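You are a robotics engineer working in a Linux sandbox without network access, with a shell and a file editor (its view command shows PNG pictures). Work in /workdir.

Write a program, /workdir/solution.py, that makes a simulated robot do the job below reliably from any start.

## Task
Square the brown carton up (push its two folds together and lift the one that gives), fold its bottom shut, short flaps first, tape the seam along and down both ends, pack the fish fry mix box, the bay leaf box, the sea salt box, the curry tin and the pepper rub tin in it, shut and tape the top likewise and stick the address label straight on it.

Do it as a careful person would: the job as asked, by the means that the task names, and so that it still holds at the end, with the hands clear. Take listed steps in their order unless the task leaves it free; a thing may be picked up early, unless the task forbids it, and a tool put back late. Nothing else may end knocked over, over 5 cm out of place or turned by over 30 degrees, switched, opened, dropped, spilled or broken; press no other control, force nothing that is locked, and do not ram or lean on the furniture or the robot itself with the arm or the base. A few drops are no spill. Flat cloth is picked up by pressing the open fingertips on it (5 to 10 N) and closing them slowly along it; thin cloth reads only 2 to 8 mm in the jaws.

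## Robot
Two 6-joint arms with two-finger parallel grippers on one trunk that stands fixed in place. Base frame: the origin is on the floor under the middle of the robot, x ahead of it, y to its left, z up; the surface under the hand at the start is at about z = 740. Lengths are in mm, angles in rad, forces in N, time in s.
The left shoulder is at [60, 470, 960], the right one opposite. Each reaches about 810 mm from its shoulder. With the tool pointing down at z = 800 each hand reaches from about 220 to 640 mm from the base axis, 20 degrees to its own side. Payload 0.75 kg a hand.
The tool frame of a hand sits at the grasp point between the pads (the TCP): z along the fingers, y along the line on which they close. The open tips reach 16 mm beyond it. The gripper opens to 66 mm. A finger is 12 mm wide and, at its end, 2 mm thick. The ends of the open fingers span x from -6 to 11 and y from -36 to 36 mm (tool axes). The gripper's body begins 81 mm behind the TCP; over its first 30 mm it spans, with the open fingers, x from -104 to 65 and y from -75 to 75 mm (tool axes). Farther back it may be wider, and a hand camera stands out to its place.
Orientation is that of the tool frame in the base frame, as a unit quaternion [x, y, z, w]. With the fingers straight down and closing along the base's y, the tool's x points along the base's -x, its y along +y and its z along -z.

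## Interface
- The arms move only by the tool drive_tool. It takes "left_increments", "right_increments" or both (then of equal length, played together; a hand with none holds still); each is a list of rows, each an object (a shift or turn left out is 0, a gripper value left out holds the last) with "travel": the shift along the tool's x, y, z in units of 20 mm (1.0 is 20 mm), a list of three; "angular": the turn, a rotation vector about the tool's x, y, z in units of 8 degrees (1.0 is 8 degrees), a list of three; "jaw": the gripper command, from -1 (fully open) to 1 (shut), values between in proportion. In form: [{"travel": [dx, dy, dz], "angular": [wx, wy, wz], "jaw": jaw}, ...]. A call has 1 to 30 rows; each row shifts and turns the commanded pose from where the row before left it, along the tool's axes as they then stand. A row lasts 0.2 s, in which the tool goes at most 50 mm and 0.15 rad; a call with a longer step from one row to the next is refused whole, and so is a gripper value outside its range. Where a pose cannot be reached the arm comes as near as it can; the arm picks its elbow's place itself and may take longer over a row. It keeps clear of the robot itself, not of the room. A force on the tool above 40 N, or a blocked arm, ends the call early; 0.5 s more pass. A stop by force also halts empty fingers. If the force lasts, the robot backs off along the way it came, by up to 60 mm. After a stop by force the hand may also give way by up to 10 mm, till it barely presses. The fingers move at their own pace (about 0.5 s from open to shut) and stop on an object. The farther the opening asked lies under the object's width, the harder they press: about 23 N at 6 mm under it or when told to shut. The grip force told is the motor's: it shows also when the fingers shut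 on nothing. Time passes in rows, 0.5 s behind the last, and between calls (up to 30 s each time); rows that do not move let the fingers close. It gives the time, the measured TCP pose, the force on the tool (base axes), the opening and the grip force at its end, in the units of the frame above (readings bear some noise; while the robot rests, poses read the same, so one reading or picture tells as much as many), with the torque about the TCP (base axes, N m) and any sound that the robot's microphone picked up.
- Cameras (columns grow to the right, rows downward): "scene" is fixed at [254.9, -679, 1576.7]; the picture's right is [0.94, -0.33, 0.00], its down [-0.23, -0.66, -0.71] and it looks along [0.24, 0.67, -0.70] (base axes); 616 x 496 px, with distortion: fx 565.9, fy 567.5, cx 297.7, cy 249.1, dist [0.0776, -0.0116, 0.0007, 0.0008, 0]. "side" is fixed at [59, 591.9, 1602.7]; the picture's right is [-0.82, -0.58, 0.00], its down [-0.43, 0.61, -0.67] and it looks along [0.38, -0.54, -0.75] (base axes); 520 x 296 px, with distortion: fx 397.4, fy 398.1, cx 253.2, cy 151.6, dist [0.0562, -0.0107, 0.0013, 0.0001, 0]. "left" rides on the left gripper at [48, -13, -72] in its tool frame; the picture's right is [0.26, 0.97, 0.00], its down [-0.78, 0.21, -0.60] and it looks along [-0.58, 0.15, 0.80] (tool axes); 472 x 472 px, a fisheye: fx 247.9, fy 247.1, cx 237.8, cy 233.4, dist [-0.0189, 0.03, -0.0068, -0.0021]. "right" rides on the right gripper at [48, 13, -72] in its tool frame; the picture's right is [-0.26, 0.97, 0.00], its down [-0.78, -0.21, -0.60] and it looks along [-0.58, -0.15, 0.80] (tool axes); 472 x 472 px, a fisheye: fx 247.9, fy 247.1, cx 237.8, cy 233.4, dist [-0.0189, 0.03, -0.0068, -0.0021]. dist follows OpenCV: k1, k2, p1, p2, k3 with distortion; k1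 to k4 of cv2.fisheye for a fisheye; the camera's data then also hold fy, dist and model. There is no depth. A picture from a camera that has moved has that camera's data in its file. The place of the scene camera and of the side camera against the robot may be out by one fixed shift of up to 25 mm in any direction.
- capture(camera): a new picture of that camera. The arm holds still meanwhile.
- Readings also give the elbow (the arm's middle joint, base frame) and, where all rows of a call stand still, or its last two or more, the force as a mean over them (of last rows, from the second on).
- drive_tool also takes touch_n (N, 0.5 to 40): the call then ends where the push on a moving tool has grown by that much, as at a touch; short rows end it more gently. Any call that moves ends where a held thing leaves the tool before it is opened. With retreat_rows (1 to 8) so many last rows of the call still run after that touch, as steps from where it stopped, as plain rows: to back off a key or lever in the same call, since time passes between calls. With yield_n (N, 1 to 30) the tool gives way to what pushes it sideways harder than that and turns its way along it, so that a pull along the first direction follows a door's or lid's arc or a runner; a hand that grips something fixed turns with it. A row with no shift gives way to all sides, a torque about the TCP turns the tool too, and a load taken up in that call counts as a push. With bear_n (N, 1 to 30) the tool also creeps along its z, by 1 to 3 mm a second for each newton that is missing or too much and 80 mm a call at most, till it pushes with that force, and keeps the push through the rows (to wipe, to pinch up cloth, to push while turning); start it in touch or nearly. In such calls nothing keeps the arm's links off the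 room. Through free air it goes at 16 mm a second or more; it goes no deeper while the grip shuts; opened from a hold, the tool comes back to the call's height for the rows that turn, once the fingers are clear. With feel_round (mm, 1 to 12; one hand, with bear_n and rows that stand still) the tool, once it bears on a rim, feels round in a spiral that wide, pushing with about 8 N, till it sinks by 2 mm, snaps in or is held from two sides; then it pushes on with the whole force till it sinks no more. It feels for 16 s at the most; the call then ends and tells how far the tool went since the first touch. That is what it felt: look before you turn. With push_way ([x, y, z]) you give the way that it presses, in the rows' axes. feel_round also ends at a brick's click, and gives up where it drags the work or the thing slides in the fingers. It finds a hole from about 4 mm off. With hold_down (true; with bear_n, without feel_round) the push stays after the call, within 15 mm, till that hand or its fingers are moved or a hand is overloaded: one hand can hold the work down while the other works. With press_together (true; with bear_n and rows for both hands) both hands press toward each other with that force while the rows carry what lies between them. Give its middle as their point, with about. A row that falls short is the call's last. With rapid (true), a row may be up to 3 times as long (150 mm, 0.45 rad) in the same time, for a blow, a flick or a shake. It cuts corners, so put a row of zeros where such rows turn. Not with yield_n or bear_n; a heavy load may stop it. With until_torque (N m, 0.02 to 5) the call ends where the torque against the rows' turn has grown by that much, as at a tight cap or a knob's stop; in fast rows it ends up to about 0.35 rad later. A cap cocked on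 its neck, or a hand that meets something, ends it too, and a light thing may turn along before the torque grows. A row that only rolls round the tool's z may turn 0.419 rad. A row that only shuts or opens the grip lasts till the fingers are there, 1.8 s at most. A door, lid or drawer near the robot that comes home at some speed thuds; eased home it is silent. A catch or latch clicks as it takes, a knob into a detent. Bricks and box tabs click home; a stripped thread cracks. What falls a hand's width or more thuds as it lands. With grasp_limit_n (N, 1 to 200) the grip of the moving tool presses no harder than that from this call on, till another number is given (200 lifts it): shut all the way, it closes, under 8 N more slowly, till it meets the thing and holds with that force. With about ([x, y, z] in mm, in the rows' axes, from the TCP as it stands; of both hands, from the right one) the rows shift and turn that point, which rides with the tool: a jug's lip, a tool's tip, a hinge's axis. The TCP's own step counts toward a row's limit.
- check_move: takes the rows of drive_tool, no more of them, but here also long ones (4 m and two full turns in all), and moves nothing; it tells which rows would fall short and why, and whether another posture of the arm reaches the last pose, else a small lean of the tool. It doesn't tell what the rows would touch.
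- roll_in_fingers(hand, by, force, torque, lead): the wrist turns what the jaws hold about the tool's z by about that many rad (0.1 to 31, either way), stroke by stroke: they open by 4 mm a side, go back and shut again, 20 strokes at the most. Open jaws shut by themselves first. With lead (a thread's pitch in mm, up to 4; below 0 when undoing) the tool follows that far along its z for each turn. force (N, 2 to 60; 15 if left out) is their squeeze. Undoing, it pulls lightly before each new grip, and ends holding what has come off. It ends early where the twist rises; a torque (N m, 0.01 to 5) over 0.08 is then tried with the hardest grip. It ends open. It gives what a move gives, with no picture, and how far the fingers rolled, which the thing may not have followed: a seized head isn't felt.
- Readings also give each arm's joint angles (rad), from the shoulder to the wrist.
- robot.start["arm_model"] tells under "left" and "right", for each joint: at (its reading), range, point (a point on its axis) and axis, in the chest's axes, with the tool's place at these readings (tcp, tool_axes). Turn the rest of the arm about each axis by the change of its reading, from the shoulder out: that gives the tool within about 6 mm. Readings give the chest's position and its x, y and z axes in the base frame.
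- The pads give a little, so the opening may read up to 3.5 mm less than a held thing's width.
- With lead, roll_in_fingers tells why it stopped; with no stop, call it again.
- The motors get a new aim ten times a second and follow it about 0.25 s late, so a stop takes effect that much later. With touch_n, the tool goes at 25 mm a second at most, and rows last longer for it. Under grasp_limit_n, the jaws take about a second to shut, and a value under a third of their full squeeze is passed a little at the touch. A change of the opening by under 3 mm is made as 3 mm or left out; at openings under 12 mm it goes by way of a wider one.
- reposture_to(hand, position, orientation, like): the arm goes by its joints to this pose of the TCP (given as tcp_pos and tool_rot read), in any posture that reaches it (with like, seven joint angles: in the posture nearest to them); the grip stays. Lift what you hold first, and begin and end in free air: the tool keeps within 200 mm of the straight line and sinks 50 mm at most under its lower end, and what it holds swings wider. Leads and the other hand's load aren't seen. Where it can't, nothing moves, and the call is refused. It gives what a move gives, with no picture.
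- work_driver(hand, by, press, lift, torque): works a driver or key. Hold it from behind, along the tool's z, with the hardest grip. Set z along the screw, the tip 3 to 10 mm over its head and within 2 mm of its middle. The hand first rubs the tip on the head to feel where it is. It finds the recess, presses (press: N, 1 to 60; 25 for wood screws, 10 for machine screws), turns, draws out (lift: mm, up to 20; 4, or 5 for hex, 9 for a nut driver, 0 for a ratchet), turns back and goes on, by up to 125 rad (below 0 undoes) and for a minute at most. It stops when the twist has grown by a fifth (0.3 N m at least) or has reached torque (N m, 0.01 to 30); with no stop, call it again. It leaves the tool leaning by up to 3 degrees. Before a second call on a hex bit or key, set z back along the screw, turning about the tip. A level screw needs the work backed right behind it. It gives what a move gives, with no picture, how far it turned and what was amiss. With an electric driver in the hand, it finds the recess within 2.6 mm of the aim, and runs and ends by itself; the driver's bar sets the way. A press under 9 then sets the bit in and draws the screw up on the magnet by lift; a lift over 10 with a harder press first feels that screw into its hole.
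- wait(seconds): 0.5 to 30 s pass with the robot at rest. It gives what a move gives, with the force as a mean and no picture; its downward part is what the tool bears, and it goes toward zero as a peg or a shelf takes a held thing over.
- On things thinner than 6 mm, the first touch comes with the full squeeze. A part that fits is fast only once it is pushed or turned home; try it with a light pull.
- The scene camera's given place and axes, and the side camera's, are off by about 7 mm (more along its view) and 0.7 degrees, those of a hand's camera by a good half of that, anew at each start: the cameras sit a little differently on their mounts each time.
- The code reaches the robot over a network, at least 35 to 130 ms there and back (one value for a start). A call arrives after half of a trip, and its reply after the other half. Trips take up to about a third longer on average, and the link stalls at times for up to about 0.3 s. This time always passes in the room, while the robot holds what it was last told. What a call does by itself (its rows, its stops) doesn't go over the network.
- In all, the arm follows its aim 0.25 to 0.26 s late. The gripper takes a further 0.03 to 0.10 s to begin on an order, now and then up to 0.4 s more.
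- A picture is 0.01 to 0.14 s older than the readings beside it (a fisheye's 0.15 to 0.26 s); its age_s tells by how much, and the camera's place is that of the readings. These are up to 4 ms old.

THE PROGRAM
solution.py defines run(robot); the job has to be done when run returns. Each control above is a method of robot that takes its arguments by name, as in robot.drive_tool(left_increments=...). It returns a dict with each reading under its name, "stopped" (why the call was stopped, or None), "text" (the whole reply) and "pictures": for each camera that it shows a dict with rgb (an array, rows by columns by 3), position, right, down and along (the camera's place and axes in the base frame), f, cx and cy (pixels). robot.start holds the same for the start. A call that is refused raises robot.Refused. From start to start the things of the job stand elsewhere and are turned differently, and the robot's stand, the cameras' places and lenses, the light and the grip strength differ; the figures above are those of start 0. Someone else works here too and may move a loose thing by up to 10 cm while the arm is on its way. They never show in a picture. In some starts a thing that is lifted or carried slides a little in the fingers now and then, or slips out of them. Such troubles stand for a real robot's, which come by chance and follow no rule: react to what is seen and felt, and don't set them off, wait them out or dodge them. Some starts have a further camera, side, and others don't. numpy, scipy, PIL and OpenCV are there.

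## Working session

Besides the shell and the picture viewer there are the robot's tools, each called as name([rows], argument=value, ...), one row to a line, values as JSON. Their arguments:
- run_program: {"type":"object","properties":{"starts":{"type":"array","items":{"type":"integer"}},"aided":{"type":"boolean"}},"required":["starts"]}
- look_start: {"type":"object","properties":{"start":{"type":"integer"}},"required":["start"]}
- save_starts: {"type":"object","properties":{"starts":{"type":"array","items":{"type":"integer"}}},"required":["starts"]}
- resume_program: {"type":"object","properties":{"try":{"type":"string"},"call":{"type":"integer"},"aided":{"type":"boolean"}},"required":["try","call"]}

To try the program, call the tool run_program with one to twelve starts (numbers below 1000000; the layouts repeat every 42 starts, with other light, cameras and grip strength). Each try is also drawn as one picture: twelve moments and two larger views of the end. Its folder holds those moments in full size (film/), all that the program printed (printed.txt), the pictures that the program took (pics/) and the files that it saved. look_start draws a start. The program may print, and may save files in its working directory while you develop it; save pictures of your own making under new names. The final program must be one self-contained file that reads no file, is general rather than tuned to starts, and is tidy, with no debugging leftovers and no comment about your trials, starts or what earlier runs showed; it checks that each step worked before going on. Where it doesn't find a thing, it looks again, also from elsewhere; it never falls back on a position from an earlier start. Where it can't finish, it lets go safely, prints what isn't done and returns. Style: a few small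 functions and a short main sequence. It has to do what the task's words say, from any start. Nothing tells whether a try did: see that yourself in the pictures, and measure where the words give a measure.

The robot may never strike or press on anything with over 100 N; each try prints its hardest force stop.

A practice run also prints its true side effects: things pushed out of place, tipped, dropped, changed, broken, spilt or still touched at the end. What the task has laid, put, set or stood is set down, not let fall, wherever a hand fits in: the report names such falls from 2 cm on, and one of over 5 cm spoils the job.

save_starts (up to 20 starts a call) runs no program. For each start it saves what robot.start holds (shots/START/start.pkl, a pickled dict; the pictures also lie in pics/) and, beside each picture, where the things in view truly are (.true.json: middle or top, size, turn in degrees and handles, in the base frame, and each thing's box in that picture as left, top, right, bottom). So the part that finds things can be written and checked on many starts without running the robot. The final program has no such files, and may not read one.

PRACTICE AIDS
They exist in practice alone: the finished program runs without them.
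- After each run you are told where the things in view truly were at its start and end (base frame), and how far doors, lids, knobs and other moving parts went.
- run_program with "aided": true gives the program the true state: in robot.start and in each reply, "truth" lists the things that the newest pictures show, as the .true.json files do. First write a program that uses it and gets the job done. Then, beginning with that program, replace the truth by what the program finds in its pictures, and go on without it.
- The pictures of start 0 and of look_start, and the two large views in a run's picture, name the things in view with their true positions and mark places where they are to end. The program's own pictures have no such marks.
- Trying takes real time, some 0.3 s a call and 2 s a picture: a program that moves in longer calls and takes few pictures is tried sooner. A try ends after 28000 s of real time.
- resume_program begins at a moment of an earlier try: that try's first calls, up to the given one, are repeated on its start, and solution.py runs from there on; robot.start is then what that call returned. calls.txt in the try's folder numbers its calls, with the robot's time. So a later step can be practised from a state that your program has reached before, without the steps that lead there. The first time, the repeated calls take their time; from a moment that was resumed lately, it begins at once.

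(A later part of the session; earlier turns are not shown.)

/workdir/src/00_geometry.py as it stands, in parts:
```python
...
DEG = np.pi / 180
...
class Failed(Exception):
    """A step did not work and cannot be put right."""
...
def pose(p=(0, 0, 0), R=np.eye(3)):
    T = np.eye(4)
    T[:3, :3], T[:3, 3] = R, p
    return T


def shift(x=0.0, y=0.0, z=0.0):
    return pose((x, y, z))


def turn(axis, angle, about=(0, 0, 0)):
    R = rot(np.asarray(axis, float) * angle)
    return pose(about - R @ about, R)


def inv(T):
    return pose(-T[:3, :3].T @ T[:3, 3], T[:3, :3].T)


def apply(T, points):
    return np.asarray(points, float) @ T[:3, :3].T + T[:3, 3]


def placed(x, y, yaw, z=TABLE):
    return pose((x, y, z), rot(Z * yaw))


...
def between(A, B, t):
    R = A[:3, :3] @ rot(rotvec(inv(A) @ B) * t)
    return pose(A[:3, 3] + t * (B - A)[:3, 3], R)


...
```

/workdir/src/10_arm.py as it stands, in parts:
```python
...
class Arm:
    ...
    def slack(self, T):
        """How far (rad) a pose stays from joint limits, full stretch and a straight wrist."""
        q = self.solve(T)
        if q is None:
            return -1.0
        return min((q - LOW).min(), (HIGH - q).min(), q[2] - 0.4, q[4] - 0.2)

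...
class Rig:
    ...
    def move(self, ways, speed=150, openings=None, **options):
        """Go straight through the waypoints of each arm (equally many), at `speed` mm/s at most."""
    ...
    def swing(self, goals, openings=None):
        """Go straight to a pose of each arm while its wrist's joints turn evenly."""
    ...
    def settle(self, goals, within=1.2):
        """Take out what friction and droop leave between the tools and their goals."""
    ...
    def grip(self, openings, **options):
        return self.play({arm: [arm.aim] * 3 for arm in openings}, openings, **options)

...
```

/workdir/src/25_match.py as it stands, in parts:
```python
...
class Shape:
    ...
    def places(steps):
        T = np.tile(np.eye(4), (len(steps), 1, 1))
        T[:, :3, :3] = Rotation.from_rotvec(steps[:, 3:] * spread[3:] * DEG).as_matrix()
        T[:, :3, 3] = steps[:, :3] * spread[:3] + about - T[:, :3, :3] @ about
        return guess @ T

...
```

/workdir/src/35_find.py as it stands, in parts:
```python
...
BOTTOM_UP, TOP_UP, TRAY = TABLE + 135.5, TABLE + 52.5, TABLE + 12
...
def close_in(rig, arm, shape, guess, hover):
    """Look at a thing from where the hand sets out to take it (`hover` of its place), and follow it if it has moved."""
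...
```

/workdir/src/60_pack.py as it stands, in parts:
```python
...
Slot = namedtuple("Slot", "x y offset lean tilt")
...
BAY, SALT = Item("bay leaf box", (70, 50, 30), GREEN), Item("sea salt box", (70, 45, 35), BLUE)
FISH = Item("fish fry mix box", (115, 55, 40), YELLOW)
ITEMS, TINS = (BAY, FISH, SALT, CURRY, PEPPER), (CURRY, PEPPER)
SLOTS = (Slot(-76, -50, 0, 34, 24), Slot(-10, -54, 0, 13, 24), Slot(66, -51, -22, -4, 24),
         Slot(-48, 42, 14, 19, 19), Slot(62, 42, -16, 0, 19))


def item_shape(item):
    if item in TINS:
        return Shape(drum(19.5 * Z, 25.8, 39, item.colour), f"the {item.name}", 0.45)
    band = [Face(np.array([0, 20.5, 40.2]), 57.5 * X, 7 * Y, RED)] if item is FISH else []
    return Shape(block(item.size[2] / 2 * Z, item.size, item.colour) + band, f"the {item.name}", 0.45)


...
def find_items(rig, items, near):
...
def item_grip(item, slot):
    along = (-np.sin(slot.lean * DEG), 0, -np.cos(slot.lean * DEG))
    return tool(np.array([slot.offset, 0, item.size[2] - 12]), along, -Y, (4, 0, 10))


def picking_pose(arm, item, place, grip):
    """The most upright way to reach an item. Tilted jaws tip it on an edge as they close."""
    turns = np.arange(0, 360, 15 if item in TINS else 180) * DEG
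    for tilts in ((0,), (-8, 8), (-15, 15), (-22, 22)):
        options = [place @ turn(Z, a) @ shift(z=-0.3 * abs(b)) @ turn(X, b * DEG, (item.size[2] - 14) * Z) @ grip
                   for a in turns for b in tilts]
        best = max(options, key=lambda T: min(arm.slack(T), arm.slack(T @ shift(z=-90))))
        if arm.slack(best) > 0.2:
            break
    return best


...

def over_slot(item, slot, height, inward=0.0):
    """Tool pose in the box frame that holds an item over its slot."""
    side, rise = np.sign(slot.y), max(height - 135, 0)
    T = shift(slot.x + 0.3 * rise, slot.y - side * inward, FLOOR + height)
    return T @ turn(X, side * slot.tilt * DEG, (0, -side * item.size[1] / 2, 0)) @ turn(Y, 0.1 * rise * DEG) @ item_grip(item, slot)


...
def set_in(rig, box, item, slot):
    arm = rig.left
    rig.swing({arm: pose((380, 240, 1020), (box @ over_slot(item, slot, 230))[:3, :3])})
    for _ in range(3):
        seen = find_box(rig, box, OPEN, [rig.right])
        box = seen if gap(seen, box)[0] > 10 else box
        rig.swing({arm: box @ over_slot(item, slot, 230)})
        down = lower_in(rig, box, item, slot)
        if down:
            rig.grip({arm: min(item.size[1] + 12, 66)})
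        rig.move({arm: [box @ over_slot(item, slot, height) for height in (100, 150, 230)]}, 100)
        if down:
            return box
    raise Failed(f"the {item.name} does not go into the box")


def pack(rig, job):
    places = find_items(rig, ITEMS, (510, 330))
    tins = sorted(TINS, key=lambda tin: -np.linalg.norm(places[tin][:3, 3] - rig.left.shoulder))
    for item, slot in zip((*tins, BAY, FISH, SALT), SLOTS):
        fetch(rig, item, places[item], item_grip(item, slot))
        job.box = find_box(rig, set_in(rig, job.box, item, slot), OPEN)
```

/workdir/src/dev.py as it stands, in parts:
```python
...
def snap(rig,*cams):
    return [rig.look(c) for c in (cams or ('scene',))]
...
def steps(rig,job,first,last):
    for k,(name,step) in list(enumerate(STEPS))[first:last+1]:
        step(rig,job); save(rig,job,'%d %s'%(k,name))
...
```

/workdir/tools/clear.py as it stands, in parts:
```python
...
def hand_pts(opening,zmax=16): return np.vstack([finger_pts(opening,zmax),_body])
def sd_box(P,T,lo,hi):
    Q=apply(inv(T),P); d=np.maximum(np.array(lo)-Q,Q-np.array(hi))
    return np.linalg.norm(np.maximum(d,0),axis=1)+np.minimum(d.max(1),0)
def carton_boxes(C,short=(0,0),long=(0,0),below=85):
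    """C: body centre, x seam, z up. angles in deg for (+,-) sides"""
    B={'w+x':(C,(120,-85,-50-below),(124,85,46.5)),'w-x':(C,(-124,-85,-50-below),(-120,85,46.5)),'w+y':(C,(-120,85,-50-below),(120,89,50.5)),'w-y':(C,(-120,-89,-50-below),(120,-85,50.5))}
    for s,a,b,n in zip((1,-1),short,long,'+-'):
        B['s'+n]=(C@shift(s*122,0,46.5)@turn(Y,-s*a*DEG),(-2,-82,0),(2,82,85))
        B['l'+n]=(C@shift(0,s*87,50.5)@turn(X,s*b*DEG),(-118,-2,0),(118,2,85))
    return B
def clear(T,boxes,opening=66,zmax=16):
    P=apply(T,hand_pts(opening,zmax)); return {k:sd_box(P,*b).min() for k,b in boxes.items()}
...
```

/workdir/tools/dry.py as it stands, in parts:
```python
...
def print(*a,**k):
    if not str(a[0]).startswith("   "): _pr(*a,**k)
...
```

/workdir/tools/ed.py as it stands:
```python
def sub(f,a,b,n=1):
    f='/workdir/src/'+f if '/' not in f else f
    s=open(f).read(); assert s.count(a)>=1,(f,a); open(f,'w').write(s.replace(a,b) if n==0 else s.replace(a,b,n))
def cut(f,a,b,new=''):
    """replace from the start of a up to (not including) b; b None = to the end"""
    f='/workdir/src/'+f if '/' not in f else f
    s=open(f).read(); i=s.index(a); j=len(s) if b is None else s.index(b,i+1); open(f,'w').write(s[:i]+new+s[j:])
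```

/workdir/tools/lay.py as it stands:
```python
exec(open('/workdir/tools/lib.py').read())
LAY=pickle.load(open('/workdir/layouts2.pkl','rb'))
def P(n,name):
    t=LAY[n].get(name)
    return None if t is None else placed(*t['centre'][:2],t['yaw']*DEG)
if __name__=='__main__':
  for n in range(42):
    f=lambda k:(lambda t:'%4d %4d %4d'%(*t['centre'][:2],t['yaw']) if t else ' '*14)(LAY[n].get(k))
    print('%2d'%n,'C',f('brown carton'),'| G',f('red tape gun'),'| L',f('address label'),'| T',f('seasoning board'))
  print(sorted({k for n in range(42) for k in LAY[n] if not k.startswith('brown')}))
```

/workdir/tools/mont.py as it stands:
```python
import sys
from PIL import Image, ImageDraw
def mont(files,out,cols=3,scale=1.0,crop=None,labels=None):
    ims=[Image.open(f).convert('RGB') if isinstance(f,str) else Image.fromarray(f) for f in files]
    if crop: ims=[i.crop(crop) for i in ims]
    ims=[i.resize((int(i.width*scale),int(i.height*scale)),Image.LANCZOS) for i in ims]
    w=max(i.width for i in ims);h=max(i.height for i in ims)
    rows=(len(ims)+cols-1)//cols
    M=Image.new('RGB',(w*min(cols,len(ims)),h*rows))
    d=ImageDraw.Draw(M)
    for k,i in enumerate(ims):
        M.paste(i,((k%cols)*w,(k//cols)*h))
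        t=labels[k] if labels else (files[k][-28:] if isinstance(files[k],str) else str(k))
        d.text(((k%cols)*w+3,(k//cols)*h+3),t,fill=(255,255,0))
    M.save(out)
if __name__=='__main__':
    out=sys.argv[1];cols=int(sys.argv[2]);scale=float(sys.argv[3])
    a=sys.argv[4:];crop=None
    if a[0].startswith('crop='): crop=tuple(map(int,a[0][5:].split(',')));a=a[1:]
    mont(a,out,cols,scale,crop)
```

```bash
cd /workdir; cat src/dev.py; cat tools/build.py tools/ed.py tools/last.sh exp/pk3.py exp/all.py
```

```text
# ---- DEV HARNESS
import pickle, base64, time, traceback
np.set_printoptions(precision=1, suppress=True, linewidth=200)
class Tap:
    def __init__(s, robot, n0=0, offset=np.zeros(3)):
        s.offset=offset; s.r=robot; s.n=n0; s.start=robot.start; s.Refused=robot.Refused; s.truth={}; s.t=robot.start.get('time_s'); s.keep(robot.start); s.log=[]
    def keep(s, rep):
        s.now={t['name']:{k:(np.round(np.add(v,s.offset),1).tolist() if k in('centre','pivot','handles','top') and len(v) else v) for k,v in t.items()} for t in rep.get('truth',[])}
        s.truth.update(s.now); s.t=rep.get('time_s',s.t)
    def __getattr__(s, name):
        def f(**kw):
            rep=getattr(s.r,name)(**kw); s.n+=1; s.keep(rep)
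            s.log.append((s.n,name,{k:v for k,v in rep.items() if k not in('pictures','text')}))
            if rep.get('stopped') and 'as was asked' not in rep['stopped']: print('  [%d] STOPPED'%s.n, rep['stopped'][:75])
            extra=[l for l in rep.get('text','').split('\n') if l and not l.startswith(('time_s','left_','right_','chest','taken','left joints','right joints','stopped','stops so far')+(() if globals().get('HEAR') else ('heard: rip',)))]
            if extra: print('  [%d]'%s.n, ' | '.join(extra)[:260])
            return rep
        return f
def save(rig, job, tag=''):
    st=dict(arms={a.name:{k:v for k,v in a.__dict__.items()} for a in rig.arms}, rig={k:v for k,v in rig.__dict__.items() if k not in('robot','reply','left','right','arms')}, job=dict(job.__dict__), truth=rig.robot.truth, offset=rig.robot.offset)
    pickle.dump(st,open('state_%d.pkl'%rig.robot.n,'wb')); print('== CHECKPOINT',tag,'call',rig.robot.n,'t',rig.robot.t)
class Bag: pass
_play=Rig.play; SLACK={}
def _p(s,aims,*a,**k):
    import sys
    f=sys._getframe(1)
    while f.f_code.co_name in('move','swing','settle','grip','lift','go'): f=f.f_back
    for arm,way in aims.items():
        key=f.f_code.co_name+arm.name[0].upper(); v=(round(float(min(arm.slack(T) for T in way)),2),s.robot.n); SLACK[key]=min(v,SLACK.get(key,v))
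    return _play(s,aims,*a,**k)
Rig.play=_p
def boot(robot):
    if STATE is None: return Rig(Tap(robot)), (Job() if 'Job' in globals() else Bag())
    st=pickle.loads(base64.b64decode(STATE)); tap=Tap(robot,CALL0,st['offset']); tap.truth={**st['truth'],**tap.truth}
    rig=object.__new__(Rig); rig.robot=tap; rig.reply=robot.start; rig.sounds=[]
    for n in('left','right'):
        a=object.__new__(Arm); a.__dict__.update(st['arms'][n]); setattr(rig,n,a)
    rig.arms=(rig.left,rig.right); rig.__dict__.update(st['rig']); job=Job() if 'Job' in globals() else Bag(); job.__dict__.update(st['job'])
    return rig, job
def true_place(rig,name):
    t=rig.robot.truth[name]; return placed(*t['centre'][:2],t['yaw']*DEG)
def tell(rig,tag=''):
    T=rig.robot.now; c=T.get('brown carton',{})
    ab=lambda n:''.join(w[0] for w in n.split()[2:]).upper()
    print('[%d] %s'%(rig.robot.n,tag),'C',c.get('centre'),c.get('yaw'),c.get('tilt'),' '.join('%s=%d'%(ab(n),t['now']) for n,t in sorted(T.items()) if 'now' in t and n.startswith('brown') and abs(t['now'])>=1),
          '| L',rig.left.pose[:3,3].round().astype(int),rig.left.force.round().astype(int),round(rig.left.opening),'R',rig.right.pose[:3,3].round().astype(int),rig.right.force.round().astype(int),round(rig.right.opening))
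def snap(rig,*cams):
    return [rig.look(c) for c in (cams or ('scene',))]
def run(robot):
    import contextlib
    with open('out.txt','w') as f, contextlib.redirect_stdout(f):
        rig,job=boot(robot); RIG.append(rig)
        try: experiment(rig,job)
        except Exception: flaps(rig,'FAILED'); print('\n'.join(l for l in traceback.format_exc().split('\n')[3:] if not l.startswith('    ')).replace('File "','').replace('solution.py",','')[-600:])
        save(rig,job,'end'); print('min slack',{k:v for k,v in SLACK.items() if v[0]<0.15})
    pickle.dump(rig.robot.log,open('log.pkl','wb')); pickle.dump(SHOTS,open('shots.pkl','wb'))
def flaps(rig,t=''):
    T=rig.robot.now; c=T.get('brown carton',{})
    ab=lambda n:''.join(w[0] for w in n.split()[2:]).upper()
    print(rig.robot.n,t,'C',c.get('centre'),c.get('yaw'),c.get('tilt'),' '.join('%s=%.0f'%(ab(n),v['now']) for n,v in sorted(T.items()) if 'now' in v and n.startswith('brown') and abs(v['now'])>=1 and ab(n) not in('BW','RW')))
def track(rig,box,fn,goals,t='',**kw):
    w=path(goals); print('    slack',[round(float(min(a.slack(T) for T in w[a])),2) for a in w],end=' ')
    rig.move(w,**kw); flaps(rig,t)
def true_box(rig,guess):
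    T=rig.robot.now; up='bottom' if guess[2,3]>830 else 'top'; P={}; A=[]; c=[]
    for w in('front','back','left','right'):
        t=T.get('brown carton %s %s flap'%(w,up))
        if t:
            p=np.array(t['pivot'],float); P[w]=p; long=w in('front','back'); a=unit(np.array(t['axis'])*(1,1,0)); n=np.cross(Z,a); n*=np.sign(n@(p-guess[:3,3]))
            c.append(p-n*(87 if long else 122))
            a=a if long else n
            A+=[a*np.sign(a@guess[:3,0])]*(100 if long else 1)
    if not A: print('   no flap in truth',list(T)); return guess
    m=np.mean(c,0)
    for u,v in(('left','right'),('front','back')):
        if u in P and v in P: m=(P[u]+P[v])/2
    a=np.mean(A,0); return placed(m[0],m[1],np.arctan2(a[1],a[0]),guess[2,3])
def true_hold(rig,H):
    """tool pose in the gun frame, from truth"""
    g=rig.robot.now.get('red tape gun'); R=rig.right
    if not g: print('   no gun in truth'); return H
    Ge=R.pose@inv(H); c=apply(inv(Ge),g['centre']); h=apply(inv(Ge),g['handles'][0])
    a,b=unit([94.2,16.6,0]),unit(c-h); Q=rot(unit(np.cross(a,b)+1e-9)*np.arccos(np.clip(a@b,-1,1)))
    return inv(pose(c-Q@(29*Z),Q))@H
SHOTS=[]
def keep(rig,tag,views,**more):
    SHOTS.append(dict(tag=tag,n=rig.robot.n,views=[{k:x for k,x in v.__dict__.items() if k not in('smooth','tones','colours')} for v in views],truth=dict(rig.robot.now),**more))
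def fmt(T): return '(%.0f %.0f %.0f)'%(T[0,3],T[1,3],yaw_of(T)/DEG)
_cal=calibrate
def calibrate(rig,flat):
    F=_cal(rig,flat); t=rig.robot.truth.get('brown carton')
    if t: rig.robot.offset=np.r_[apply(F,(-85,0,0))[:2]-t['centre'][:2],0]; print('offset',rig.robot.offset,'yaw',round(yaw_of(F)/DEG-t['yaw'],1),'first guess off',(flat-F)[:2,3])
    return F
def true_item(rig,i):
    t=rig.robot.truth[i.name]; return placed(*t['centre'][:2],t['yaw']*DEG,t['centre'][2]-i.size[2]/2)
def packed(rig,box):
    print('   packed',[(i.name[:4],apply(inv(box),t['centre']).round().astype(int).tolist(),round(wrap(t['yaw']*DEG-yaw_of(box),np.pi)/DEG),t['tilt']) for i in ITEMS for t in[rig.robot.now.get(i.name)] if t and abs(apply(inv(box),t['centre'])[:2]).max()<125])
RIG=[]; QUAL=[]
_match=match
def match(*a,**k):
    r=_match(*a,**k); QUAL.append(round(float(r[1]),2)); return r
_lying=lying
def lying(views,shape,guess):
    rig=RIG[0]; QUAL.clear(); T=_lying(views,shape,guess); name=shape.name[4:]; t=rig.robot.now.get({'tape gun':'red tape gun'}.get(name,name)); B=None
    if name=='box' and rig.robot.now: B=true_box(rig,guess)
    elif t: B=placed(*t['centre'][:2],t['yaw']*DEG)
    keep(rig,name,views,guess=guess,found=T,true=B)
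    text='%s %s->%s q%s'%(name,fmt(guess),T is not None and fmt(T),QUAL)+(' err %s'%np.r_[(T-B)[:2,3],wrap(yaw_of(T)-yaw_of(B),np.pi)/DEG*(name[-3:]!='tin')].round().astype(int) if T is not None and B is not None else '')
    if name=='box':
        flaps(rig,text)
        if T is not None and guess[2,3]<830 and abs(yaw_of(T)/DEG-106)<12: packed(rig,T)
    else: print(rig.robot.n,text)
    return T
_held=held
def held(rig,arm,shape,hold,spread):
    _look=Rig.look; got=[]
    def look(s,c): got.append(_look(s,c)); return got[-1]
    Rig.look=look; QUAL.clear(); H=_held(rig,arm,shape,hold,spread); Rig.look=_look; keep(rig,'held '+shape.name[4:],got,guess=hold,found=H,tool=arm.pose)
    d=hold@inv(H); p=ROLLER if shape is GUN else 20*Z
    if shape is not GUN or np.abs(apply(d,p)-p).max()>6: print(rig.robot.n,'held',shape.name[4:],'moved',(apply(d,p)-p).round().astype(int),(rotvec(d)/DEG).round().astype(int),QUAL)
    return H
_views_from=views_from; LAST=[]
def views_from(rig,goals):
    v=_views_from(rig,goals); LAST.append(v); return v
def steps(rig,job,first,last):
    for k,(name,step) in list(enumerate(STEPS))[first:last+1]:
        step(rig,job); save(rig,job,'%d %s'%(k,name))
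def trace_taping():
    _go=Taping.go
    def go(s,*p,**k):
        n=s.stuck; _go(s,*p,**k); rig=s.rig; Ht=true_hold(rig,s.hold); G=inv(s.box)@s.arm.pose@inv(Ht); q=p[-1]; c=rig.robot.now.get('brown carton',{})
        print(rig.robot.n,np.round(q[:3]).astype(int),'F%d'%(np.abs(q[3]).max() if len(q)>3 else 0),'true',apply(G,ROLLER).round().astype(int),'rot',(rotvec(s.hold@inv(Ht))/DEG).round().astype(int)[1:],'sl %.1f'%s.arm.slack(s.goal(*q)),'RIP %d'%s.stuck if s.stuck>n else '')
    Taping.go=go
#!/usr/bin/env python3
# build.py [exp/file.py [run_dir call]]  -> solution.py  (no args: final program)
import sys,glob,base64
src=''.join(open(f).read() for f in sorted(glob.glob('/workdir/src/[0-9]*.py')))
if len(sys.argv)>1:
    st='None';c=0
    if len(sys.argv)>2:
        c=int(sys.argv[3]); st=repr(base64.b64encode(open(f'/workdir/runs/{sys.argv[2]}/state_{c}.pkl','rb').read()).decode())
    src+=open('/workdir/src/dev.py').read()+f'\nSTATE={st}\nCALL0={c}\n'+open(sys.argv[1]).read()
compile(src,'s','exec'); open('/workdir/solution.py','w').write(src)
def sub(f,a,b,n=1):
    f='/workdir/src/'+f if '/' not in f else f
    s=open(f).read(); assert s.count(a)>=1,(f,a); open(f,'w').write(s.replace(a,b) if n==0 else s.replace(a,b,n))
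def cut(f,a,b,new=''):
    """replace from the start of a up to (not including) b; b None = to the end"""
    f='/workdir/src/'+f if '/' not in f else f
    s=open(f).read(); i=s.index(a); j=len(s) if b is None else s.index(b,i+1); open(f,'w').write(s[:i]+new+s[j:])
#!/bin/bash
# print printed.txt of the newest run(s)
n=$(ls /workdir/runs | tail -1 | cut -d_ -f1); for d in /workdir/runs/${n}_*; do echo "## $d"; cut -c1-${1:-260} $d/out.txt $d/printed.txt 2>/dev/null| sed "s/np.float64//g; s/\.0,/,/g; s/\.0\]/]/g; s/  */ /g"; done
def experiment(rig,job):
    _set=set_in
    def si(rig,box,item,*a):
        _set(rig,box,item,*a); snap(rig,'scene'); save(rig,job,item.name)
    globals()['set_in']=si
    steps(rig,job,6,6); job.box=find_box(rig,job.box,OPEN); save(rig,job,'looked')
def experiment(rig,job):
    steps(rig,job,0,99)
```

```bash
cd /workdir; cat tools/dry.py tools/dry_more.py tools/clear.py; cat tools/lib.py
```

```text
import os; os.environ['OMP_NUM_THREADS']=os.environ['OPENBLAS_NUM_THREADS']='1'
# dry run over all layouts: slack per function
import sys,io,contextlib
exec(open('/workdir/tools/lay.py').read().split("if __name__")[0]); exec(open('/workdir/tools/clear.py').read())
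class Dry:
    Refused=RuntimeError
    def __init__(s,n): s.start=Fake(n).start; s.n=0; s.t=0
class Bag: pass
SL={}; HIT={}; WHY={}; HP=hand_pts(66)[::5]; cur=[0]; KO={}
def play(s,aims,openings=None,**o):
    f=sys._getframe(1)
    while f.f_code.co_name in('move','swing','settle','grip','lift','go','<lambda>','views_from','looks','find','find_box','close_in'): f=f.f_back
    for arm,way in aims.items():
        key=f.f_code.co_name+':%d'%f.f_lineno+arm.name[0].upper(); qs=[arm.solve(T) for T in [arm.aim]+way]
        v=min(arm.slack(T) for T in way)
        if all(q is not None for q in qs) and np.abs(np.diff(qs,axis=0)).max()>.6: v=min(v,-0.5)
        if v<0.15:
            q=arm.solve(min(way,key=arm.slack)); WHY[key,cur[0]]='far' if q is None else ['-1','-2','-3','-4','-5','-6','+1','+2','+3','+4','+5','+6','elb','wr'][np.argmin(np.r_[q-LOW,HIGH-q,q[2]-.4,q[4]-.2])]
        SL.setdefault(key,{}); SL[key][cur[0]]=min(v,SL[key].get(cur[0],9))
        c=min(min(np.maximum(p[:,0]-172,p[:,2]-836).min(),p[p.shape[0]//2:,2].min()-740) for p in [apply(T,HP) for T in way[::2]])
        KO.setdefault(key,{}); KO[key][cur[0]]=min(c,KO[key].get(cur[0],999))
        for nm,t in LAY[cur[0]].items():
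            if (nm.endswith(('box','tin','board','tray')) and not key.startswith(('pick',))) or nm=='address label' and 'label' not in key:
                h=np.array(t['size'])/2; O=placed(*t['centre'][:2],t['yaw']*DEG,t['centre'][2]); lo,hi=(-h,h) if nm!='address label' else ((-66,-57,-75),(66,105,0))
                for T in way[::2]+way[-1:]:
                    if np.linalg.norm((T-O)[:3,3])<380:
                        c=sd_box(apply(T,HP),O,lo,hi).min()
                        if c<10: HIT.setdefault(key,{}); HIT[key][cur[0],nm[:6]]=min(round(c),HIT[key].get((cur[0],nm[:6]),99))
        if BOX[0] and sys._getframe(1).f_code.co_name=='swing':
            Q=hand_pts(max(arm.opening,22))[::4]
            if key.startswith('set_in') and arm.name=='left': Q=np.vstack([Q,apply(inv(item_grip(f.f_locals['item'],f.f_locals['slot'])),item_shape(f.f_locals['item']).points[::4])])
            if key.startswith(('tape_seam','lay_gun')) and arm.name=='right': Q=np.vstack([Q,apply(inv(WORK_GRIP),np.vstack([GUN.points[::9],ROLLER+(0,0,29),ROLLER-(0,0,29)]))])
            c=min(sd_box(apply(T,Q),*b).min() for T in way for b in BOX[0].values())
            if c<12: HIT.setdefault(key,{}); HIT[key][cur[0],'BOX']=min(round(c),HIT[key].get((cur[0],'BOX'),99))
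        arm.aim=arm.read=way[-1]; arm.q=qs[-1] if qs[-1] is not None else arm.q
        if openings and arm in openings: arm.opening=max(openings[arm],22)
    s.robot.t+=0.2*len(way)+0.7
    s.sounds+=['rip','snap']
    if 'touch_n' in o: arm.aim=arm.read=shift(z=15)@arm.aim
    return 'touch_n' in o
Rig.play=play; Rig.note=lambda s,r:None; Rig.look=lambda s,c:None; Dry.wait=lambda s,**k:None
BOX=[None]
def lying(views,shape,g):
    n=shape.name[4:]
    if n=='tape gun' and not hasattr(lying,'seen'): lying.seen=1; return g@placed(*np.random.uniform(-40,40,2),np.random.uniform(-25,25)*DEG,0)
    if n=='address label': return P(cur[0],n)@shift(z=75)
    return g
_find_box=find_box
def find_box(rig,g,fl,arms=None):
    BOX[0]=carton_boxes(g,(fl[0],)*2,(fl[1],)*2,85*(g[2,3]>830)); return _find_box(rig,g,fl,arms)
def find_flat(rig,g):
    next(looks(rig,g[:3,3],rig.arms)); return P(cur[0],'brown carton')@shift(85)
def calibrate(rig,f): return f
def held(rig,arm,shape,H,spread): return H
def fold_span(rig): return 403
_pr=print
def print(*a,**k):
    if not str(a[0]).startswith("   "): _pr(*a,**k)
for _f in glob.glob('/workdir/tools/dry_more.py'): exec(open(_f).read())
N=[int(a) for a in sys.argv[1:]] or [n for n in range(42) if n!=18]
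ERR={}
def one(n):
    cur[0]=n; np.random.seed(n); rig=Rig(Dry(n)); job=Bag()
    try:
        for name,step in STEPS: step(rig,job)
    except Failed as e: ERR.setdefault(name,[]).append((n,str(e)[4:]))
    return SL,KO,HIT,WHY,ERR,rig.robot.t
import multiprocessing as mp
with mp.get_context('fork').Pool(maxtasksperchild=1) as pool: R=pool.map(one,N,1)
for r in R:
    for D,d in zip((SL,KO,HIT),r):
        for k,v in d.items(): D.setdefault(k,{}).update(v)
    WHY.update(r[3])
    for k,v in r[4].items(): ERR.setdefault(k,[]).extend(v)
for k,v in ERR.items(): print(k,len(v),v[:3])
print('time',round(R[-1][-1]))
for k,v in SL.items():
    bad={n:'%.2f %s'%(x,WHY[k,n]) for n,x in sorted(v.items(),key=lambda t:t[1]) if x<0.15}; ko={n:round(float(x)) for n,x in sorted(KO[k].items(),key=lambda t:t[1]) if x<12}
    if bad or ko: print(k,len(bad),dict(list(bad.items())[:4]),'keep-out',len(ko),dict(list(ko.items())[:3]))
for k,v in HIT.items(): print('near',k,dict(sorted(v.items(),key=lambda t:t[1])[:3]))
def sight_item(views,i,near): t=LAY[cur[0]][i.name]; return placed(*t['centre'][:2],t['yaw']*DEG,TRAY)
_grip=Rig.grip
def _g(s,o,**k):
    r=_grip(s,o,**k); f=sys._getframe(1)
    if f.f_code.co_name=='pick': s.left.opening=f.f_locals['item'].size[1]-2; LAY[cur[0]].pop(f.f_locals['item'].name)
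    return r
Rig.grip=_g
# offline clearance model (exec after lib.py)
def box_pts(lo,hi,step=7):
    g=[np.linspace(a,b,max(2,int(np.ceil((b-a)/step))+1)) for a,b in zip(lo,hi)]
    P=np.stack(np.meshgrid(*g,indexing='ij'),-1).reshape(-1,3)
    return P[((P==np.array(lo))|(P==np.array(hi))).any(1)]
BODY=[((-30,-76,-106),(25,76,-77)),((35,-25,-111),(65,25,-62)),((-104,-28,-132),(-58,28,-90)),((-60,-35,-135),(35,35,-100)),((-28,-28,-215),(28,28,-135))]
_body=np.vstack([box_pts(a,b,9) for a,b in BODY])
def finger_pts(opening,zmax=16):
    P=[]
    for z in np.arange(zmax,-78,-4.):
        x0,x1=np.interp(-z,[-16,60,78],[-3,-28,-28]),np.interp(-z,[-16,60,78],[11,33,25])
        t=np.interp(-z,[-16,6,40],[2.5,7,26])
        for x in np.linspace(x0,x1,5):
            for s in(1,-1): P+=[(x,s*opening/2,z),(x,s*(opening/2+t),z)]
    return np.array(P)
def hand_pts(opening,zmax=16): return np.vstack([finger_pts(opening,zmax),_body])
def sd_box(P,T,lo,hi):
    Q=apply(inv(T),P); d=np.maximum(np.array(lo)-Q,Q-np.array(hi))
    return np.linalg.norm(np.maximum(d,0),axis=1)+np.minimum(d.max(1),0)
def carton_boxes(C,short=(0,0),long=(0,0),below=85):
    """C: body centre, x seam, z up. angles in deg for (+,-) sides"""
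    B={'w+x':(C,(120,-85,-50-below),(124,85,46.5)),'w-x':(C,(-124,-85,-50-below),(-120,85,46.5)),'w+y':(C,(-120,85,-50-below),(120,89,50.5)),'w-y':(C,(-120,-89,-50-below),(120,-85,50.5))}
    for s,a,b,n in zip((1,-1),short,long,'+-'):
        B['s'+n]=(C@shift(s*122,0,46.5)@turn(Y,-s*a*DEG),(-2,-82,0),(2,82,85))
        B['l'+n]=(C@shift(0,s*87,50.5)@turn(X,s*b*DEG),(-118,-2,0),(118,2,85))
    return B
def clear(T,boxes,opening=66,zmax=16):
    P=apply(T,hand_pts(opening,zmax)); return {k:sd_box(P,*b).min() for k,b in boxes.items()}
def hands_clear(A,B,oa=66,ob=66):
    P=apply(A,hand_pts(oa)); Q=apply(B,hand_pts(ob))
    from scipy.spatial import cKDTree
    return cKDTree(P).query(Q)[0].min()
rig0=Rig(Fake(27)); AL,AR=rig0.arms
import glob,json,pickle,sys
from PIL import Image
sys.path.insert(0,'/workdir/tools')
from mont import mont
for _f in sorted(glob.glob('/workdir/src/[0-9]*.py')): exec(compile(open(_f).read(),_f,'exec'))
np.set_printoptions(precision=2,suppress=True,linewidth=200)
class Fake:
    def __init__(s,n=0): s.start=pickle.load(open(f'/workdir/shots/{n}/start.pkl','rb'))
def loadpic(path):
    d=json.load(open(path.replace('.png','.json'))); d['rgb']=np.array(Image.open(path).convert('RGB')); return d
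def asview(d):
    T=d.get('given',d['T']); v=View(dict(rgb=d['rgb'],position=T[:3,3],right=T[:3,0],down=T[:3,1],along=T[:3,2],f=d['focal'][0],fy=d['focal'][1],cx=d['centre'][0],cy=d['centre'][1],dist=d['dist'],model='fisheye' if d['fisheye'] else None))
    if 'given' in d:
        class A: read=d['read']; q=d['q']; opening=d['opening']; terms=np.zeros(6); corrected=staticmethod(lambda r,q:r)
        v=v.on(A); v.tool=d['tool']
    v.T=d['T']; return v
def shots(pat,tag):
    for d in sorted(glob.glob('/workdir/runs/'+pat)):
        try: S=pickle.load(open(d+'/shots.pkl','rb'))
        except FileNotFoundError: continue
        for s in S:
            if s['tag']==tag: s['run']=d.split('/')[-1].replace('_start','/')+':%d'%s['n']; s['views']=[asview(v) for v in s['views']]; yield s
def overlay(v,shape,place,zoom=2,crop=True,mask=True,col=(0,255,255)):
    im=v.rgb.copy()
    if mask: im[v.tones[...,3]<.5]=(im[v.tones[...,3]<.5]*0.6+(60,0,60)).astype(np.uint8)
    im=cv2.resize(im,None,fx=zoom,fy=zoom,interpolation=cv2.INTER_CUBIC); P=np.vstack([shape.probes(v,place,0)[0].mean(0) for _ in range(2)]); px=(v.project(apply(place,P))+.5)*zoom-.5
    for p in px: cv2.circle(im,(int(round(p[0])),int(round(p[1]))),1,col,-1)
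    if crop and len(px):
        c=(px.min(0)+px.max(0))/2; h=int(max(np.ptp(px,axis=0).max()/2*1.15,30)); im=cv2.resize(cv2.getRectSubPix(im,(2*h,2*h),tuple(map(float,c))),(360,360),interpolation=cv2.INTER_AREA if h>180 else cv2.INTER_NEAREST)
    return im
def err(T,true,per=2*np.pi): return np.r_[(T-true)[:2,3],wrap(yaw_of(T)-yaw_of(true),per)/DEG].round(1)
def rect(v,o,ex,ey,w,h,res=1.0,gain=1.0,step=None):
    U,V=np.meshgrid((np.arange(int(w/res))-w/res/2)*res,(np.arange(int(h/res))-h/res/2)*res)
    m=v.project(np.array(o,float)+U[...,None]*np.array(ex,float)+V[...,None]*np.array(ey,float)).astype(np.float32)
    im=cv2.remap(v.rgb,m[...,0],m[...,1],cv2.INTER_CUBIC); im=(255*(im/255.)**(1/gain)).astype(np.uint8)
    if step:
        H,W=im.shape[:2]; o=im.copy()
        for k in range(-60,61):
            x=int(W/2+k*step/res);y=int(H/2+k*step/res); c=(0,255,255) if k%5==0 else (255,255,255)
            cv2.line(o,(x,0),(x,H),c,1);cv2.line(o,(0,y),(W,y),c,1)
        im=cv2.addWeighted(im,.7,o,.3,0)
    return im
def newest(): 
    return sorted(glob.glob('/workdir/runs/*'))[-1]
```

```bash
cd /workdir; cat tools/lay.py; cat > /tmp/p.py <<'E'
exec(open('/workdir/tools/lay.py').read().split("if __name__")[0]); exec(open('/workdir/tools/clear.py').read())
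box=placed(360,-38,106*DEG,TOP_UP); B=carton_boxes(box,below=0)
for n in range(42):
    if n==18: continue
    pl={i:placed(*LAY[n][i.name]['centre'][:2],LAY[n][i.name]['yaw']*DEG,TRAY) for i in ITEMS}
    tins=sorted(TINS,key=lambda t:-np.linalg.norm(pl[t][:3,3]-AL.shoulder)); out=[]
    for it,sl in zip((*tins,BAY,FISH,SALT),SLOTS):
        g=item_grip(it,sl); p=pl.pop(it); T=picking_pose(AL,it,p,g)
        cb=min(min(clear(T@shift(z=-d),B).values()) for d in(0,45,90))
        ci=min([99]+[min((np.linalg.norm((Q:=apply(T@shift(z=-d),hand_pts(66)))[:,:2]-q[:2,3],axis=1)-26.5+np.maximum(Q[:,2]-792,0)*9).min() if j in TINS else sd_box(apply(T@shift(z=-d),hand_pts(66)),q,np.r_[-np.array(j.size[:2])/2,0],np.r_[np.array(j.size[:2])/2,j.size[2]]).min() for d in (0,20)) for j,q in pl.items()])
        if cb<15 or ci<6 or AL.slack(T)<.2: out.append((it.name[:4],p[:2,3].round(),round(cb),round(ci),round(AL.slack(T),2)))
    if out: print(n,out)
E
python3 /tmp/p.py
```

```text
exec(open('/workdir/tools/lib.py').read())
LAY=pickle.load(open('/workdir/layouts2.pkl','rb'))
def P(n,name):
    t=LAY[n].get(name)
    return None if t is None else placed(*t['centre'][:2],t['yaw']*DEG)
if __name__=='__main__':
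  for n in range(42):
    f=lambda k:(lambda t:'%4d %4d %4d'%(*t['centre'][:2],t['yaw']) if t else ' '*14)(LAY[n].get(k))
    print('%2d'%n,'C',f('brown carton'),'| G',f('red tape gun'),'| L',f('address label'),'| T',f('seasoning board'))
  print(sorted({k for n in range(42) for k in LAY[n] if not k.startswith('brown')}))
3 [('pepp', array([295., 168.]), 1, 33, np.float64(0.71)), ('sea ', array([400., 173.]), -2, 99, np.float64(0.66))]
5 [('pepp', array([720., 257.]), 201, -6, np.float64(0.18)), ('sea ', array([709., 361.]), 277, 99, np.float64(0.16))]
15 [('sea ', array([392., 189.]), -1, 99, np.float64(0.61))]
16 [('curr', array([450., 237.]), 6, 19, np.float64(0.62)), ('sea ', array([355., 232.]), 10, 99, np.float64(0.56))]
21 [('pepp', array([511., 162.]), -2, 22, np.float64(0.49))]
24 [('curr', array([496., 186.]), -1, 19, np.float64(0.53)), ('sea ', array([403., 203.]), -2, 99, np.float64(0.64))]
28 [('sea ', array([729., 397.]), 271, 99, np.float64(0.06))]
29 [('fish', array([386., 238.]), 9, 99, np.float64(0.3))]
32 [('fish', array([458., 175.]), -2, 99, np.float64(0.43))]
```

```bash
cd /workdir; cat > /tmp/e.py <<'E'
exec(open('/workdir/tools/ed.py').read())
cut('60_pack.py','def picking_pose','def over_slot','''def room_round(T, obstacles):
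    """How far the open hand stays from obstacles, each given by the place of its foot and its size."""
    return min((abs(apply(inv(place) @ T, HAND_OUTLINE)) - np.multiply(size, (0.5, 0.5, 1))).max(1).min()
               for place, size in obstacles)


def picking_pose(arm, item, place, grip, obstacles):
    """The most upright way to reach an item. Tilted jaws tip it on an edge as they close."""
    def ease(T):
        return min(min(arm.slack(T @ shift(z=z)), 0.1 + 0.02 * room_round(T @ shift(z=z), obstacles)) for z in (0, -45, -90))

    options = []
    for tilts in ((0,), (-8, 8), (-15, 15), (-22, 22)):
        options += [place @ turn(Z, a * DEG) @ shift(z=-0.3 * abs(b)) @ turn(X, b * DEG, (item.size[2] - 14) * Z) @ grip
                    for a in range(0, 360, 15 if item in TINS else 180) for b in tilts]
        best = max(options, key=ease)
        if ease(best) > 0.2:
            break
    return best


def pick(rig, item, guess, grip, obstacles):
    """Take an item and lift it."""
    def hover(place):
        return picking_pose(arm, item, place, grip, obstacles) @ shift(z=-90)

    arm = rig.left
    rig.swing({arm: shift(z=max(0, 1000 - hover(guess)[2, 3])) @ between(hover(guess), pose(ABOVE_TRAY, hover(guess)[:3, :3]), 0.5)})
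    goal = hover(close_in(rig, arm, item_shape(item), guess, hover)) @ shift(z=90)
    rig.move({arm: goal @ shift(z=-35)})
    rig.settle({arm: goal @ shift(z=-35)}, 2.5)
    rig.move({arm: goal}, 60)
    rig.settle({arm: goal}, 2)
    rig.grip({arm: 0})
    if abs(arm.opening - item.size[1] + 2) > 5:
        raise Failed(f"the {item.name} is not in the hand")
    rig.move({arm: [shift(z=50) @ goal, shift(z=70) @ goal @ shift(z=-50)]}, 100)


def fetch(rig, item, guess, grip, obstacles):
    """Pick an item. Where it has been moved or slips out of the fingers, look for it again."""
    for _ in range(3):
        try:
            return pick(rig, item, guess, grip, obstacles)
        except Failed as trouble:
            print(f"{trouble}; looking for the {item.name} again")
            rig.grip({rig.left: 66})
            rig.move({rig.left: rig.left.goal @ shift(z=-60)})
            guess = find_items(rig, [item], guess[:2, 3])[item]
    return pick(rig, item, guess, grip, obstacles)


''')
sub('60_pack.py','''         Slot(-48, 42, 14, 19, 19), Slot(62, 42, -16, 0, 19))
''','''         Slot(-48, 42, 14, 19, 19), Slot(62, 42, -16, 0, 19))
HAND_OUTLINE = np.array([(x, side * y, z) for side in (1, -1) for x, y, z in (
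    (4, 37, 16), (4, 42, -6), (4, 52, -25), (-30, 76, -77), (25, 76, -77), (-30, 76, -106), (25, 76, -106),
    (65, 25, -62), (65, 25, -111), (-104, 28, -90), (-104, 28, -132), (0, 30, -200))])
ABOVE_TRAY = np.array([380, 240, 1020.0])
''')
sub('60_pack.py','pose((380, 240, 1020), ','pose(ABOVE_TRAY, ')
sub('60_pack.py','''        fetch(rig, item, places[item], item_grip(item, slot))
''','''        guess = places.pop(item)
        obstacles = [(T, other.size) for other, T in places.items()] + [(job.box, (256, 186, 140))]
        fetch(rig, item, guess, item_grip(item, slot), obstacles)
''')
sub('60_pack.py','''    rig.swing({arm: shift(z=max(0, 1000 - hover(guess)[2, 3])) @ between(hover(guess), pose(ABOVE_TRAY, hover(guess)[:3, :3]), 0.5)})
''','''    rig.swing({arm: pose(0.5 * (hover(guess)[:3, 3] + ABOVE_TRAY) + 50 * Z, hover(guess)[:3, :3])})
''')
E
python3 /tmp/e.py; time python3 tools/dry.py
```

```text
time 629
find_flat:52R 1 {4: '0.12 elb'} keep-out 0 {}
grasp_gun:40R 0 {} keep-out 1 {12: -4}
_g:4R 0 {} keep-out 1 {12: -4}
slide_gun:51R 0 {} keep-out 1 {12: -2}
prefold:50L 41 {0: '0.14 wr', 1: '0.14 wr', 2: '0.14 wr', 3: '0.14 wr'} keep-out 0 {}
pick:88L 3 {38: '-0.02 +6', 17: '0.00 +6', 15: '0.13 -6'} keep-out 0 {}
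pick:89L 2 {38: '0.04 +6', 17: '0.06 +6'} keep-out 0 {}
pick:92L 1 {28: '0.06 +2'} keep-out 0 {}
_g:4L 1 {28: '0.06 +2'} keep-out 0 {}
pick:97L 1 {28: '0.09 +2'} keep-out 0 {}
near _g:4L {(2, 'curry '): -3, (3, 'pepper'): -3, (5, 'pepper'): -3}
near feel_table:49L {(29, 'season'): 4, (3, 'pepper'): 7, (40, 'season'): 7}
near carry_box:26R {(38, 'addres'): 8}
real	1m58.369s
user	3m49.339s
sys	0m0.715s
```

```bash
cd /workdir; cat > /tmp/e.py <<'E'
exec(open('/workdir/tools/ed.py').read())
sub('60_pack.py','''    rig.swing({arm: pose(0.5 * (hover(guess)[:3, 3] + ABOVE_TRAY) + 50 * Z, hover(guess)[:3, :3])})
''','')
sub('60_pack.py','''ABOVE_TRAY = np.array([380, 240, 1020.0])
''','')
sub('60_pack.py','pose(ABOVE_TRAY, ','pose((380, 240, 1020), ')
sub('/workdir/tools/dry.py',"not key.startswith(('pick',))","not key.startswith(('pick',)) and not key.startswith('_g:4L')")
E
python3 /tmp/e.py; python3 tools/dry.py 3 15 16 21 24 29 32 38 17 5 28; python3 tools/build.py exp/pk3.py 082_start71 211
```

```text
time 625
prefold:50L 11 {3: '0.14 wr', 15: '0.14 wr', 16: '0.14 wr', 21: '0.14 wr'} keep-out 0 {}
pick:90L 1 {28: '0.06 +2'} keep-out 0 {}
_g:4L 1 {28: '0.06 +2'} keep-out 0 {}
pick:95L 1 {28: '0.09 +2'} keep-out 0 {}
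near feel_table:49L {(29, 'season'): 4, (3, 'pepper'): 7, (32, 'fish f'): 9}
near carry_box:26R {(38, 'addres'): 8}
```

```bash
cd /workdir; cat > exp/pk3.py <<'E'
def experiment(rig,job):
    _set=set_in
    def si(rig,box,item,*a):
        b=_set(rig,box,item,*a); snap(rig,'scene'); return b
    globals()['set_in']=si
    steps(rig,job,6,6)
E
python3 tools/build.py exp/pk3.py 082_start71 211
```

```text
(no output)
```

resume_program(try="082_start71", call=211, aided=true)

```text
start 71: the program ran to its end; ended at 629 s after 170 calls; force stops 0; side effects: none; picture: runs/087_start71/film.png
truly, at the start (base frame, mm): brown carton middle [409.0, -17.0, 742.0], turned -92.0 degrees; fish fry mix box middle [386.0, 238.0, 772.0], turned 113.0 degrees; brown carton inside top [364.0, -16.0, 828.0], turned -92.0 degrees; bay leaf box middle [497.0, 226.0, 767.0], turned 113.0 degrees; sea salt box middle [551.0, 356.0, 769.0], turned 113.0 degrees; curry tin middle [461.0, 325.0, 772.0], turned 110.0 degrees; pepper rub tin middle [587.0, 257.0, 772.0], turned 110.0 degrees; address label middle [653.0, -472.0, 815.0], turned -76.0 degrees; brown carton front bottom flap middle [315.0, -14.0, 742.0], turned to 0.0 degrees (shut 90.0, open 0.0); brown carton back bottom flap middle [310.0, -184.0, 752.0], turned to 0.0 degrees (shut 90.0, open 0.0); brown carton left bottom flap middle [320.0, 21.0, 749.0], turned to 0.0 degrees (shut 90.0, open 0.0); brown carton back wall middle [404.0, -187.0, 752.0], turned to 178.0 degrees (shut 90.0, open 0.0); brown carton left wall middle [410.0, 18.0, 749.0], turned to 2.0 degrees (shut 90.0, open 0.0); seasoning board middle [475.0, 271.0, 746.0], turned 110.0 degrees; brown carton front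 top flap middle [502.0, -20.0, 742.0], turned to 0.0 degrees (shut 90.0, open 0.0); brown carton back top flap middle [497.0, -190.0, 752.0], turned to 0.0 degrees (shut 90.0, open 0.0)
truly, at the end (base frame, mm): brown carton middle [445.0, -14.0, 792.0], turned -75.0 degrees; fish fry mix box middle [341.0, -84.0, 767.0], turned 103.0 degrees; bay leaf box middle [391.0, 36.0, 762.0], turned -77.0 degrees; sea salt box middle [315.0, 21.0, 765.0], turned -75.0 degrees; curry tin middle [412.0, -31.0, 763.0], turned -33.0 degrees; pepper rub tin middle [424.0, -94.0, 767.0], turned 20.0 degrees; address label middle [653.0, -472.0, 815.0], turned -76.0 degrees; brown carton left top flap middle [330.0, 82.0, 882.0], turned to 0.1 degrees (shut 90.0, open 0.0); brown carton right top flap middle [393.0, -154.0, 882.0], turned to -0.8 degrees (shut 90.0, open 0.0); brown carton back top flap middle [277.0, -57.0, 886.0], turned to 0.2 degrees (shut 90.0, open 0.0); brown carton left wall middle [330.0, 82.0, 792.0], turned to 90.5 degrees (shut 90.0, open 0.0); brown carton front top flap middle [446.0, -14.0, 886.0], turned to -0.6 degrees (shut 90.0, open 0.0); brown carton right wall middle [393.0, -153.0, 792.0], turned to 90.5 degrees (shut 90.0, open 0.0); brown carton back wall middle [277.0, -57.0, 792.0], turned to 89.5 degrees (shut 90.0, open 0.0); brown carton left bottom flap middle [341.0, 41.0, 745.0], turned to 89.7 degrees (shut 90.0, open 0.0); brown carton right bottom flap middle [382.0, -111.0, 745.0], turned to 89.7 degrees (shut 90.0, open 0.0)
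truly, parts that move: brown carton front bottom flap turns from 90 (shut) to 0 (open) degrees: 0 at the start, 0 to 90.1 on the way, 90 at the end; brown carton back bottom flap turns from 90 (shut) to 0 (open) degrees: 0 at the start, 0 to 90.1 on the way, 90 at the end; brown carton left bottom flap turns from 90 (shut) to 0 (open) degrees: 0 at the start, 0 to 89.8 on the way, 89.7 at the end; brown carton back wall turns from 90 (shut) to 0 (open) degrees: 178 at the start, 89.5 to 178 on the way, 89.5 at the end; brown carton left wall turns from 90 (shut) to 0 (open) degrees: 2 at the start, 2 to 90.5 on the way, 90.5 at the end; brown carton front top flap turns from 90 (shut) to 0 (open) degrees: 0 at the start, -0.6 to 0 on the way, -0.6 at the end; brown carton back top flap turns from 90 (shut) to 0 (open) degrees: 0 at the start, 0 to 0.2 on the way, 0.2 at the end; brown carton left top flap turns from 90 (shut) to 0 (open) degrees: 0.1 at the start, 0.1 to 0.1 on the way, 0.1 at the end
```

```bash
cd /workdir; tools/last.sh
```

```text
## /workdir/runs/087_start71
220 pepper rub tin (597 253 0)->(597 250 1) q[1.04, 1.06, 1.06] err [ 6 -4 0]
 [226] STOPPED stopped in row 7 (left hand): the held thing left the tool; the commanded p
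stopped in row 7 (left hand): the held thing left the tool; the commanded pose is now the measured one; looking for the pepper rub tin again
237 pepper rub tin (585 250 0)->(586 250 -14) q[0.84, 0.89, 0.86] err [ 7 -2 0]
247 box (365 -38 105)->(366 -33 104) q[0.71, 0.69, 0.71] err [ 1 5 -1] C [449.2, -16.4, 792] -75.0 90 LW=90 RBF=90
 packed []
249 held pepper rub tin moved [ 0 -3 -2] [0 1 0] [0.92]
 set [-0.9 0.8 -1.8] [-1. 1.8 0.2]
263 box (365 -38 105)->(367 -40 104) q[0.59, 0.58, 0.58] err [ 2 -2 -1] C [449.2, -16.4, 792] -75.0 90 LBF=90 LW=90 RBF=90
 packed [('pepp', [-69, -46, -26], -84, 0)]
266 curry tin (471 322 0)->(470 322 -7) q[1.01, 0.94, 1] err [5 0 0]
276 box (367 -40 104)->(366 -33 104) q[0.73, 0.73, 0.69] err [ 1 5 -1] C [449.2, -16.4, 792] -75.0 90 LW=90 RBF=90
 packed [('pepp', [-77, -45, -26], -84, 0)]
278 held curry tin moved [-2 0 -2] [0 0 0] [0.65]
 set [-1.4 4. -4.5] [-2.9 3.5 1.6]
292 box (367 -40 104)->(367 -40 104) q[0.6, 0.58, 0.58] err [ 2 -2 -1] C [449.2, -16.4, 792] -75.0 90 LBF=90 LW=90 RBF=90
 packed [('curr', [-6, -49, -28], 43, 0), ('pepp', [-70, -45, -26], -84, 0)]
295 bay leaf box (507 224 113)->(505 223 113) q[1.26, 1.29, 1.25] err [4 0 0]
306 box (367 -40 104)->(366 -33 104) q[0.72, 0.75, 0.77] err [ 1 5 -1] C [449.2, -16.4, 792] -75.0 90 LW=90 RBF=90
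 packed [('curr', [-12, -48, -28], 43, 0), ('pepp', [-76, -45, -26], -84, 0)]
308 held bay leaf box moved [-2 -1 -7] [1 8 0] [1.14]
 set [-2.7 5.7 -2.2] [-2. 2.2 4.4]
322 box (367 -40 104)->(367 -33 104) q[0.63, 0.59, 0.58] err [ 2 5 -1] C [449.2, -16.4, 792] -75.0 90 LBF=90 LW=90 RBF=90
 packed [('bay ', [58, -43, -30], -1, 0), ('curr', [-12, -47, -28], 43, 0), ('pepp', [-76, -44, -26], -84, 0)]
325 fish fry mix box (397 237 112)->(395 236 113) q[0.82, 0.91, 0.83] err [5 0 0]
335 box (367 -33 104)->(367 -33 104) q[0.78, 0.76, 0.76] err [ 1 5 -1] C [449.2, -16.4, 792] -75.0 90 LW=90 RBF=90
 packed [('bay ', [58, -44, -30], -1, 0), ('curr', [-12, -48, -28], 43, 0), ('pepp', [-76, -45, -26], -84, 0)]
337 held fish fry mix box moved [-3 -1 -3] [-1 0 0] [0.9]
 set [-1.3 -4.3 -2. ] [1.5 0. 2. ]
351 box (367 -33 104)->(367 -33 103) q[0.65, 0.65, 0.66] err [ 2 5 -2] C [449.2, -16.4, 792] -75.0 90 LBF=90 LW=90 RBF=90
 packed [('bay ', [58, -43, -30], 0, 0), ('fish', [-47, 34, -26], 0, 0), ('curr', [-12, -48, -30], 44, 0), ('pepp', [-76, -45, -26], -83, 0)]
354 sea salt box (562 352 -68)->(561 352 -68) q[1.24, 1.25, 1.25] err [ 6 -2 -1]
365 box (367 -33 103)->(367 -33 104) q[0.75, 0.79, 0.75] err [ 2 5 -1] C [449.2, -16.4, 792] -75.0 90 LW=90 RBF=90
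 packed [('bay ', [58, -43, -30], -1, 0), ('fish', [-47, 34, -26], -1, 0), ('curr', [-13, -48, -30], 43, 0), ('pepp', [-77, -45, -26], -84, 0)]
367 held sea salt box moved [-1 -1 -2] [1 0 0] [1.22]
 set [-1.2 -5.1 1.1] [ 3.4 -2.7 7. ]
381 box (367 -33 103)->(367 -33 103) q[0.63, 0.61, 0.6] err [ 2 5 -2] C [449.2, -16.4, 792] -75.0 90 LBF=90 LW=90 RBF=90
 packed [('bay ', [58, -43, -30], 0, 0), ('fish', [-47, 34, -26], 0, 0), ('sea ', [61, 35, -28], 2, 0), ('curr', [-12, -48, -30], 44, 0), ('pepp', [-76, -45, -26], -83, 0)]
== CHECKPOINT 6 packing call 381 t 628.9
== CHECKPOINT end call 381 t 628.9
min slack {}
```

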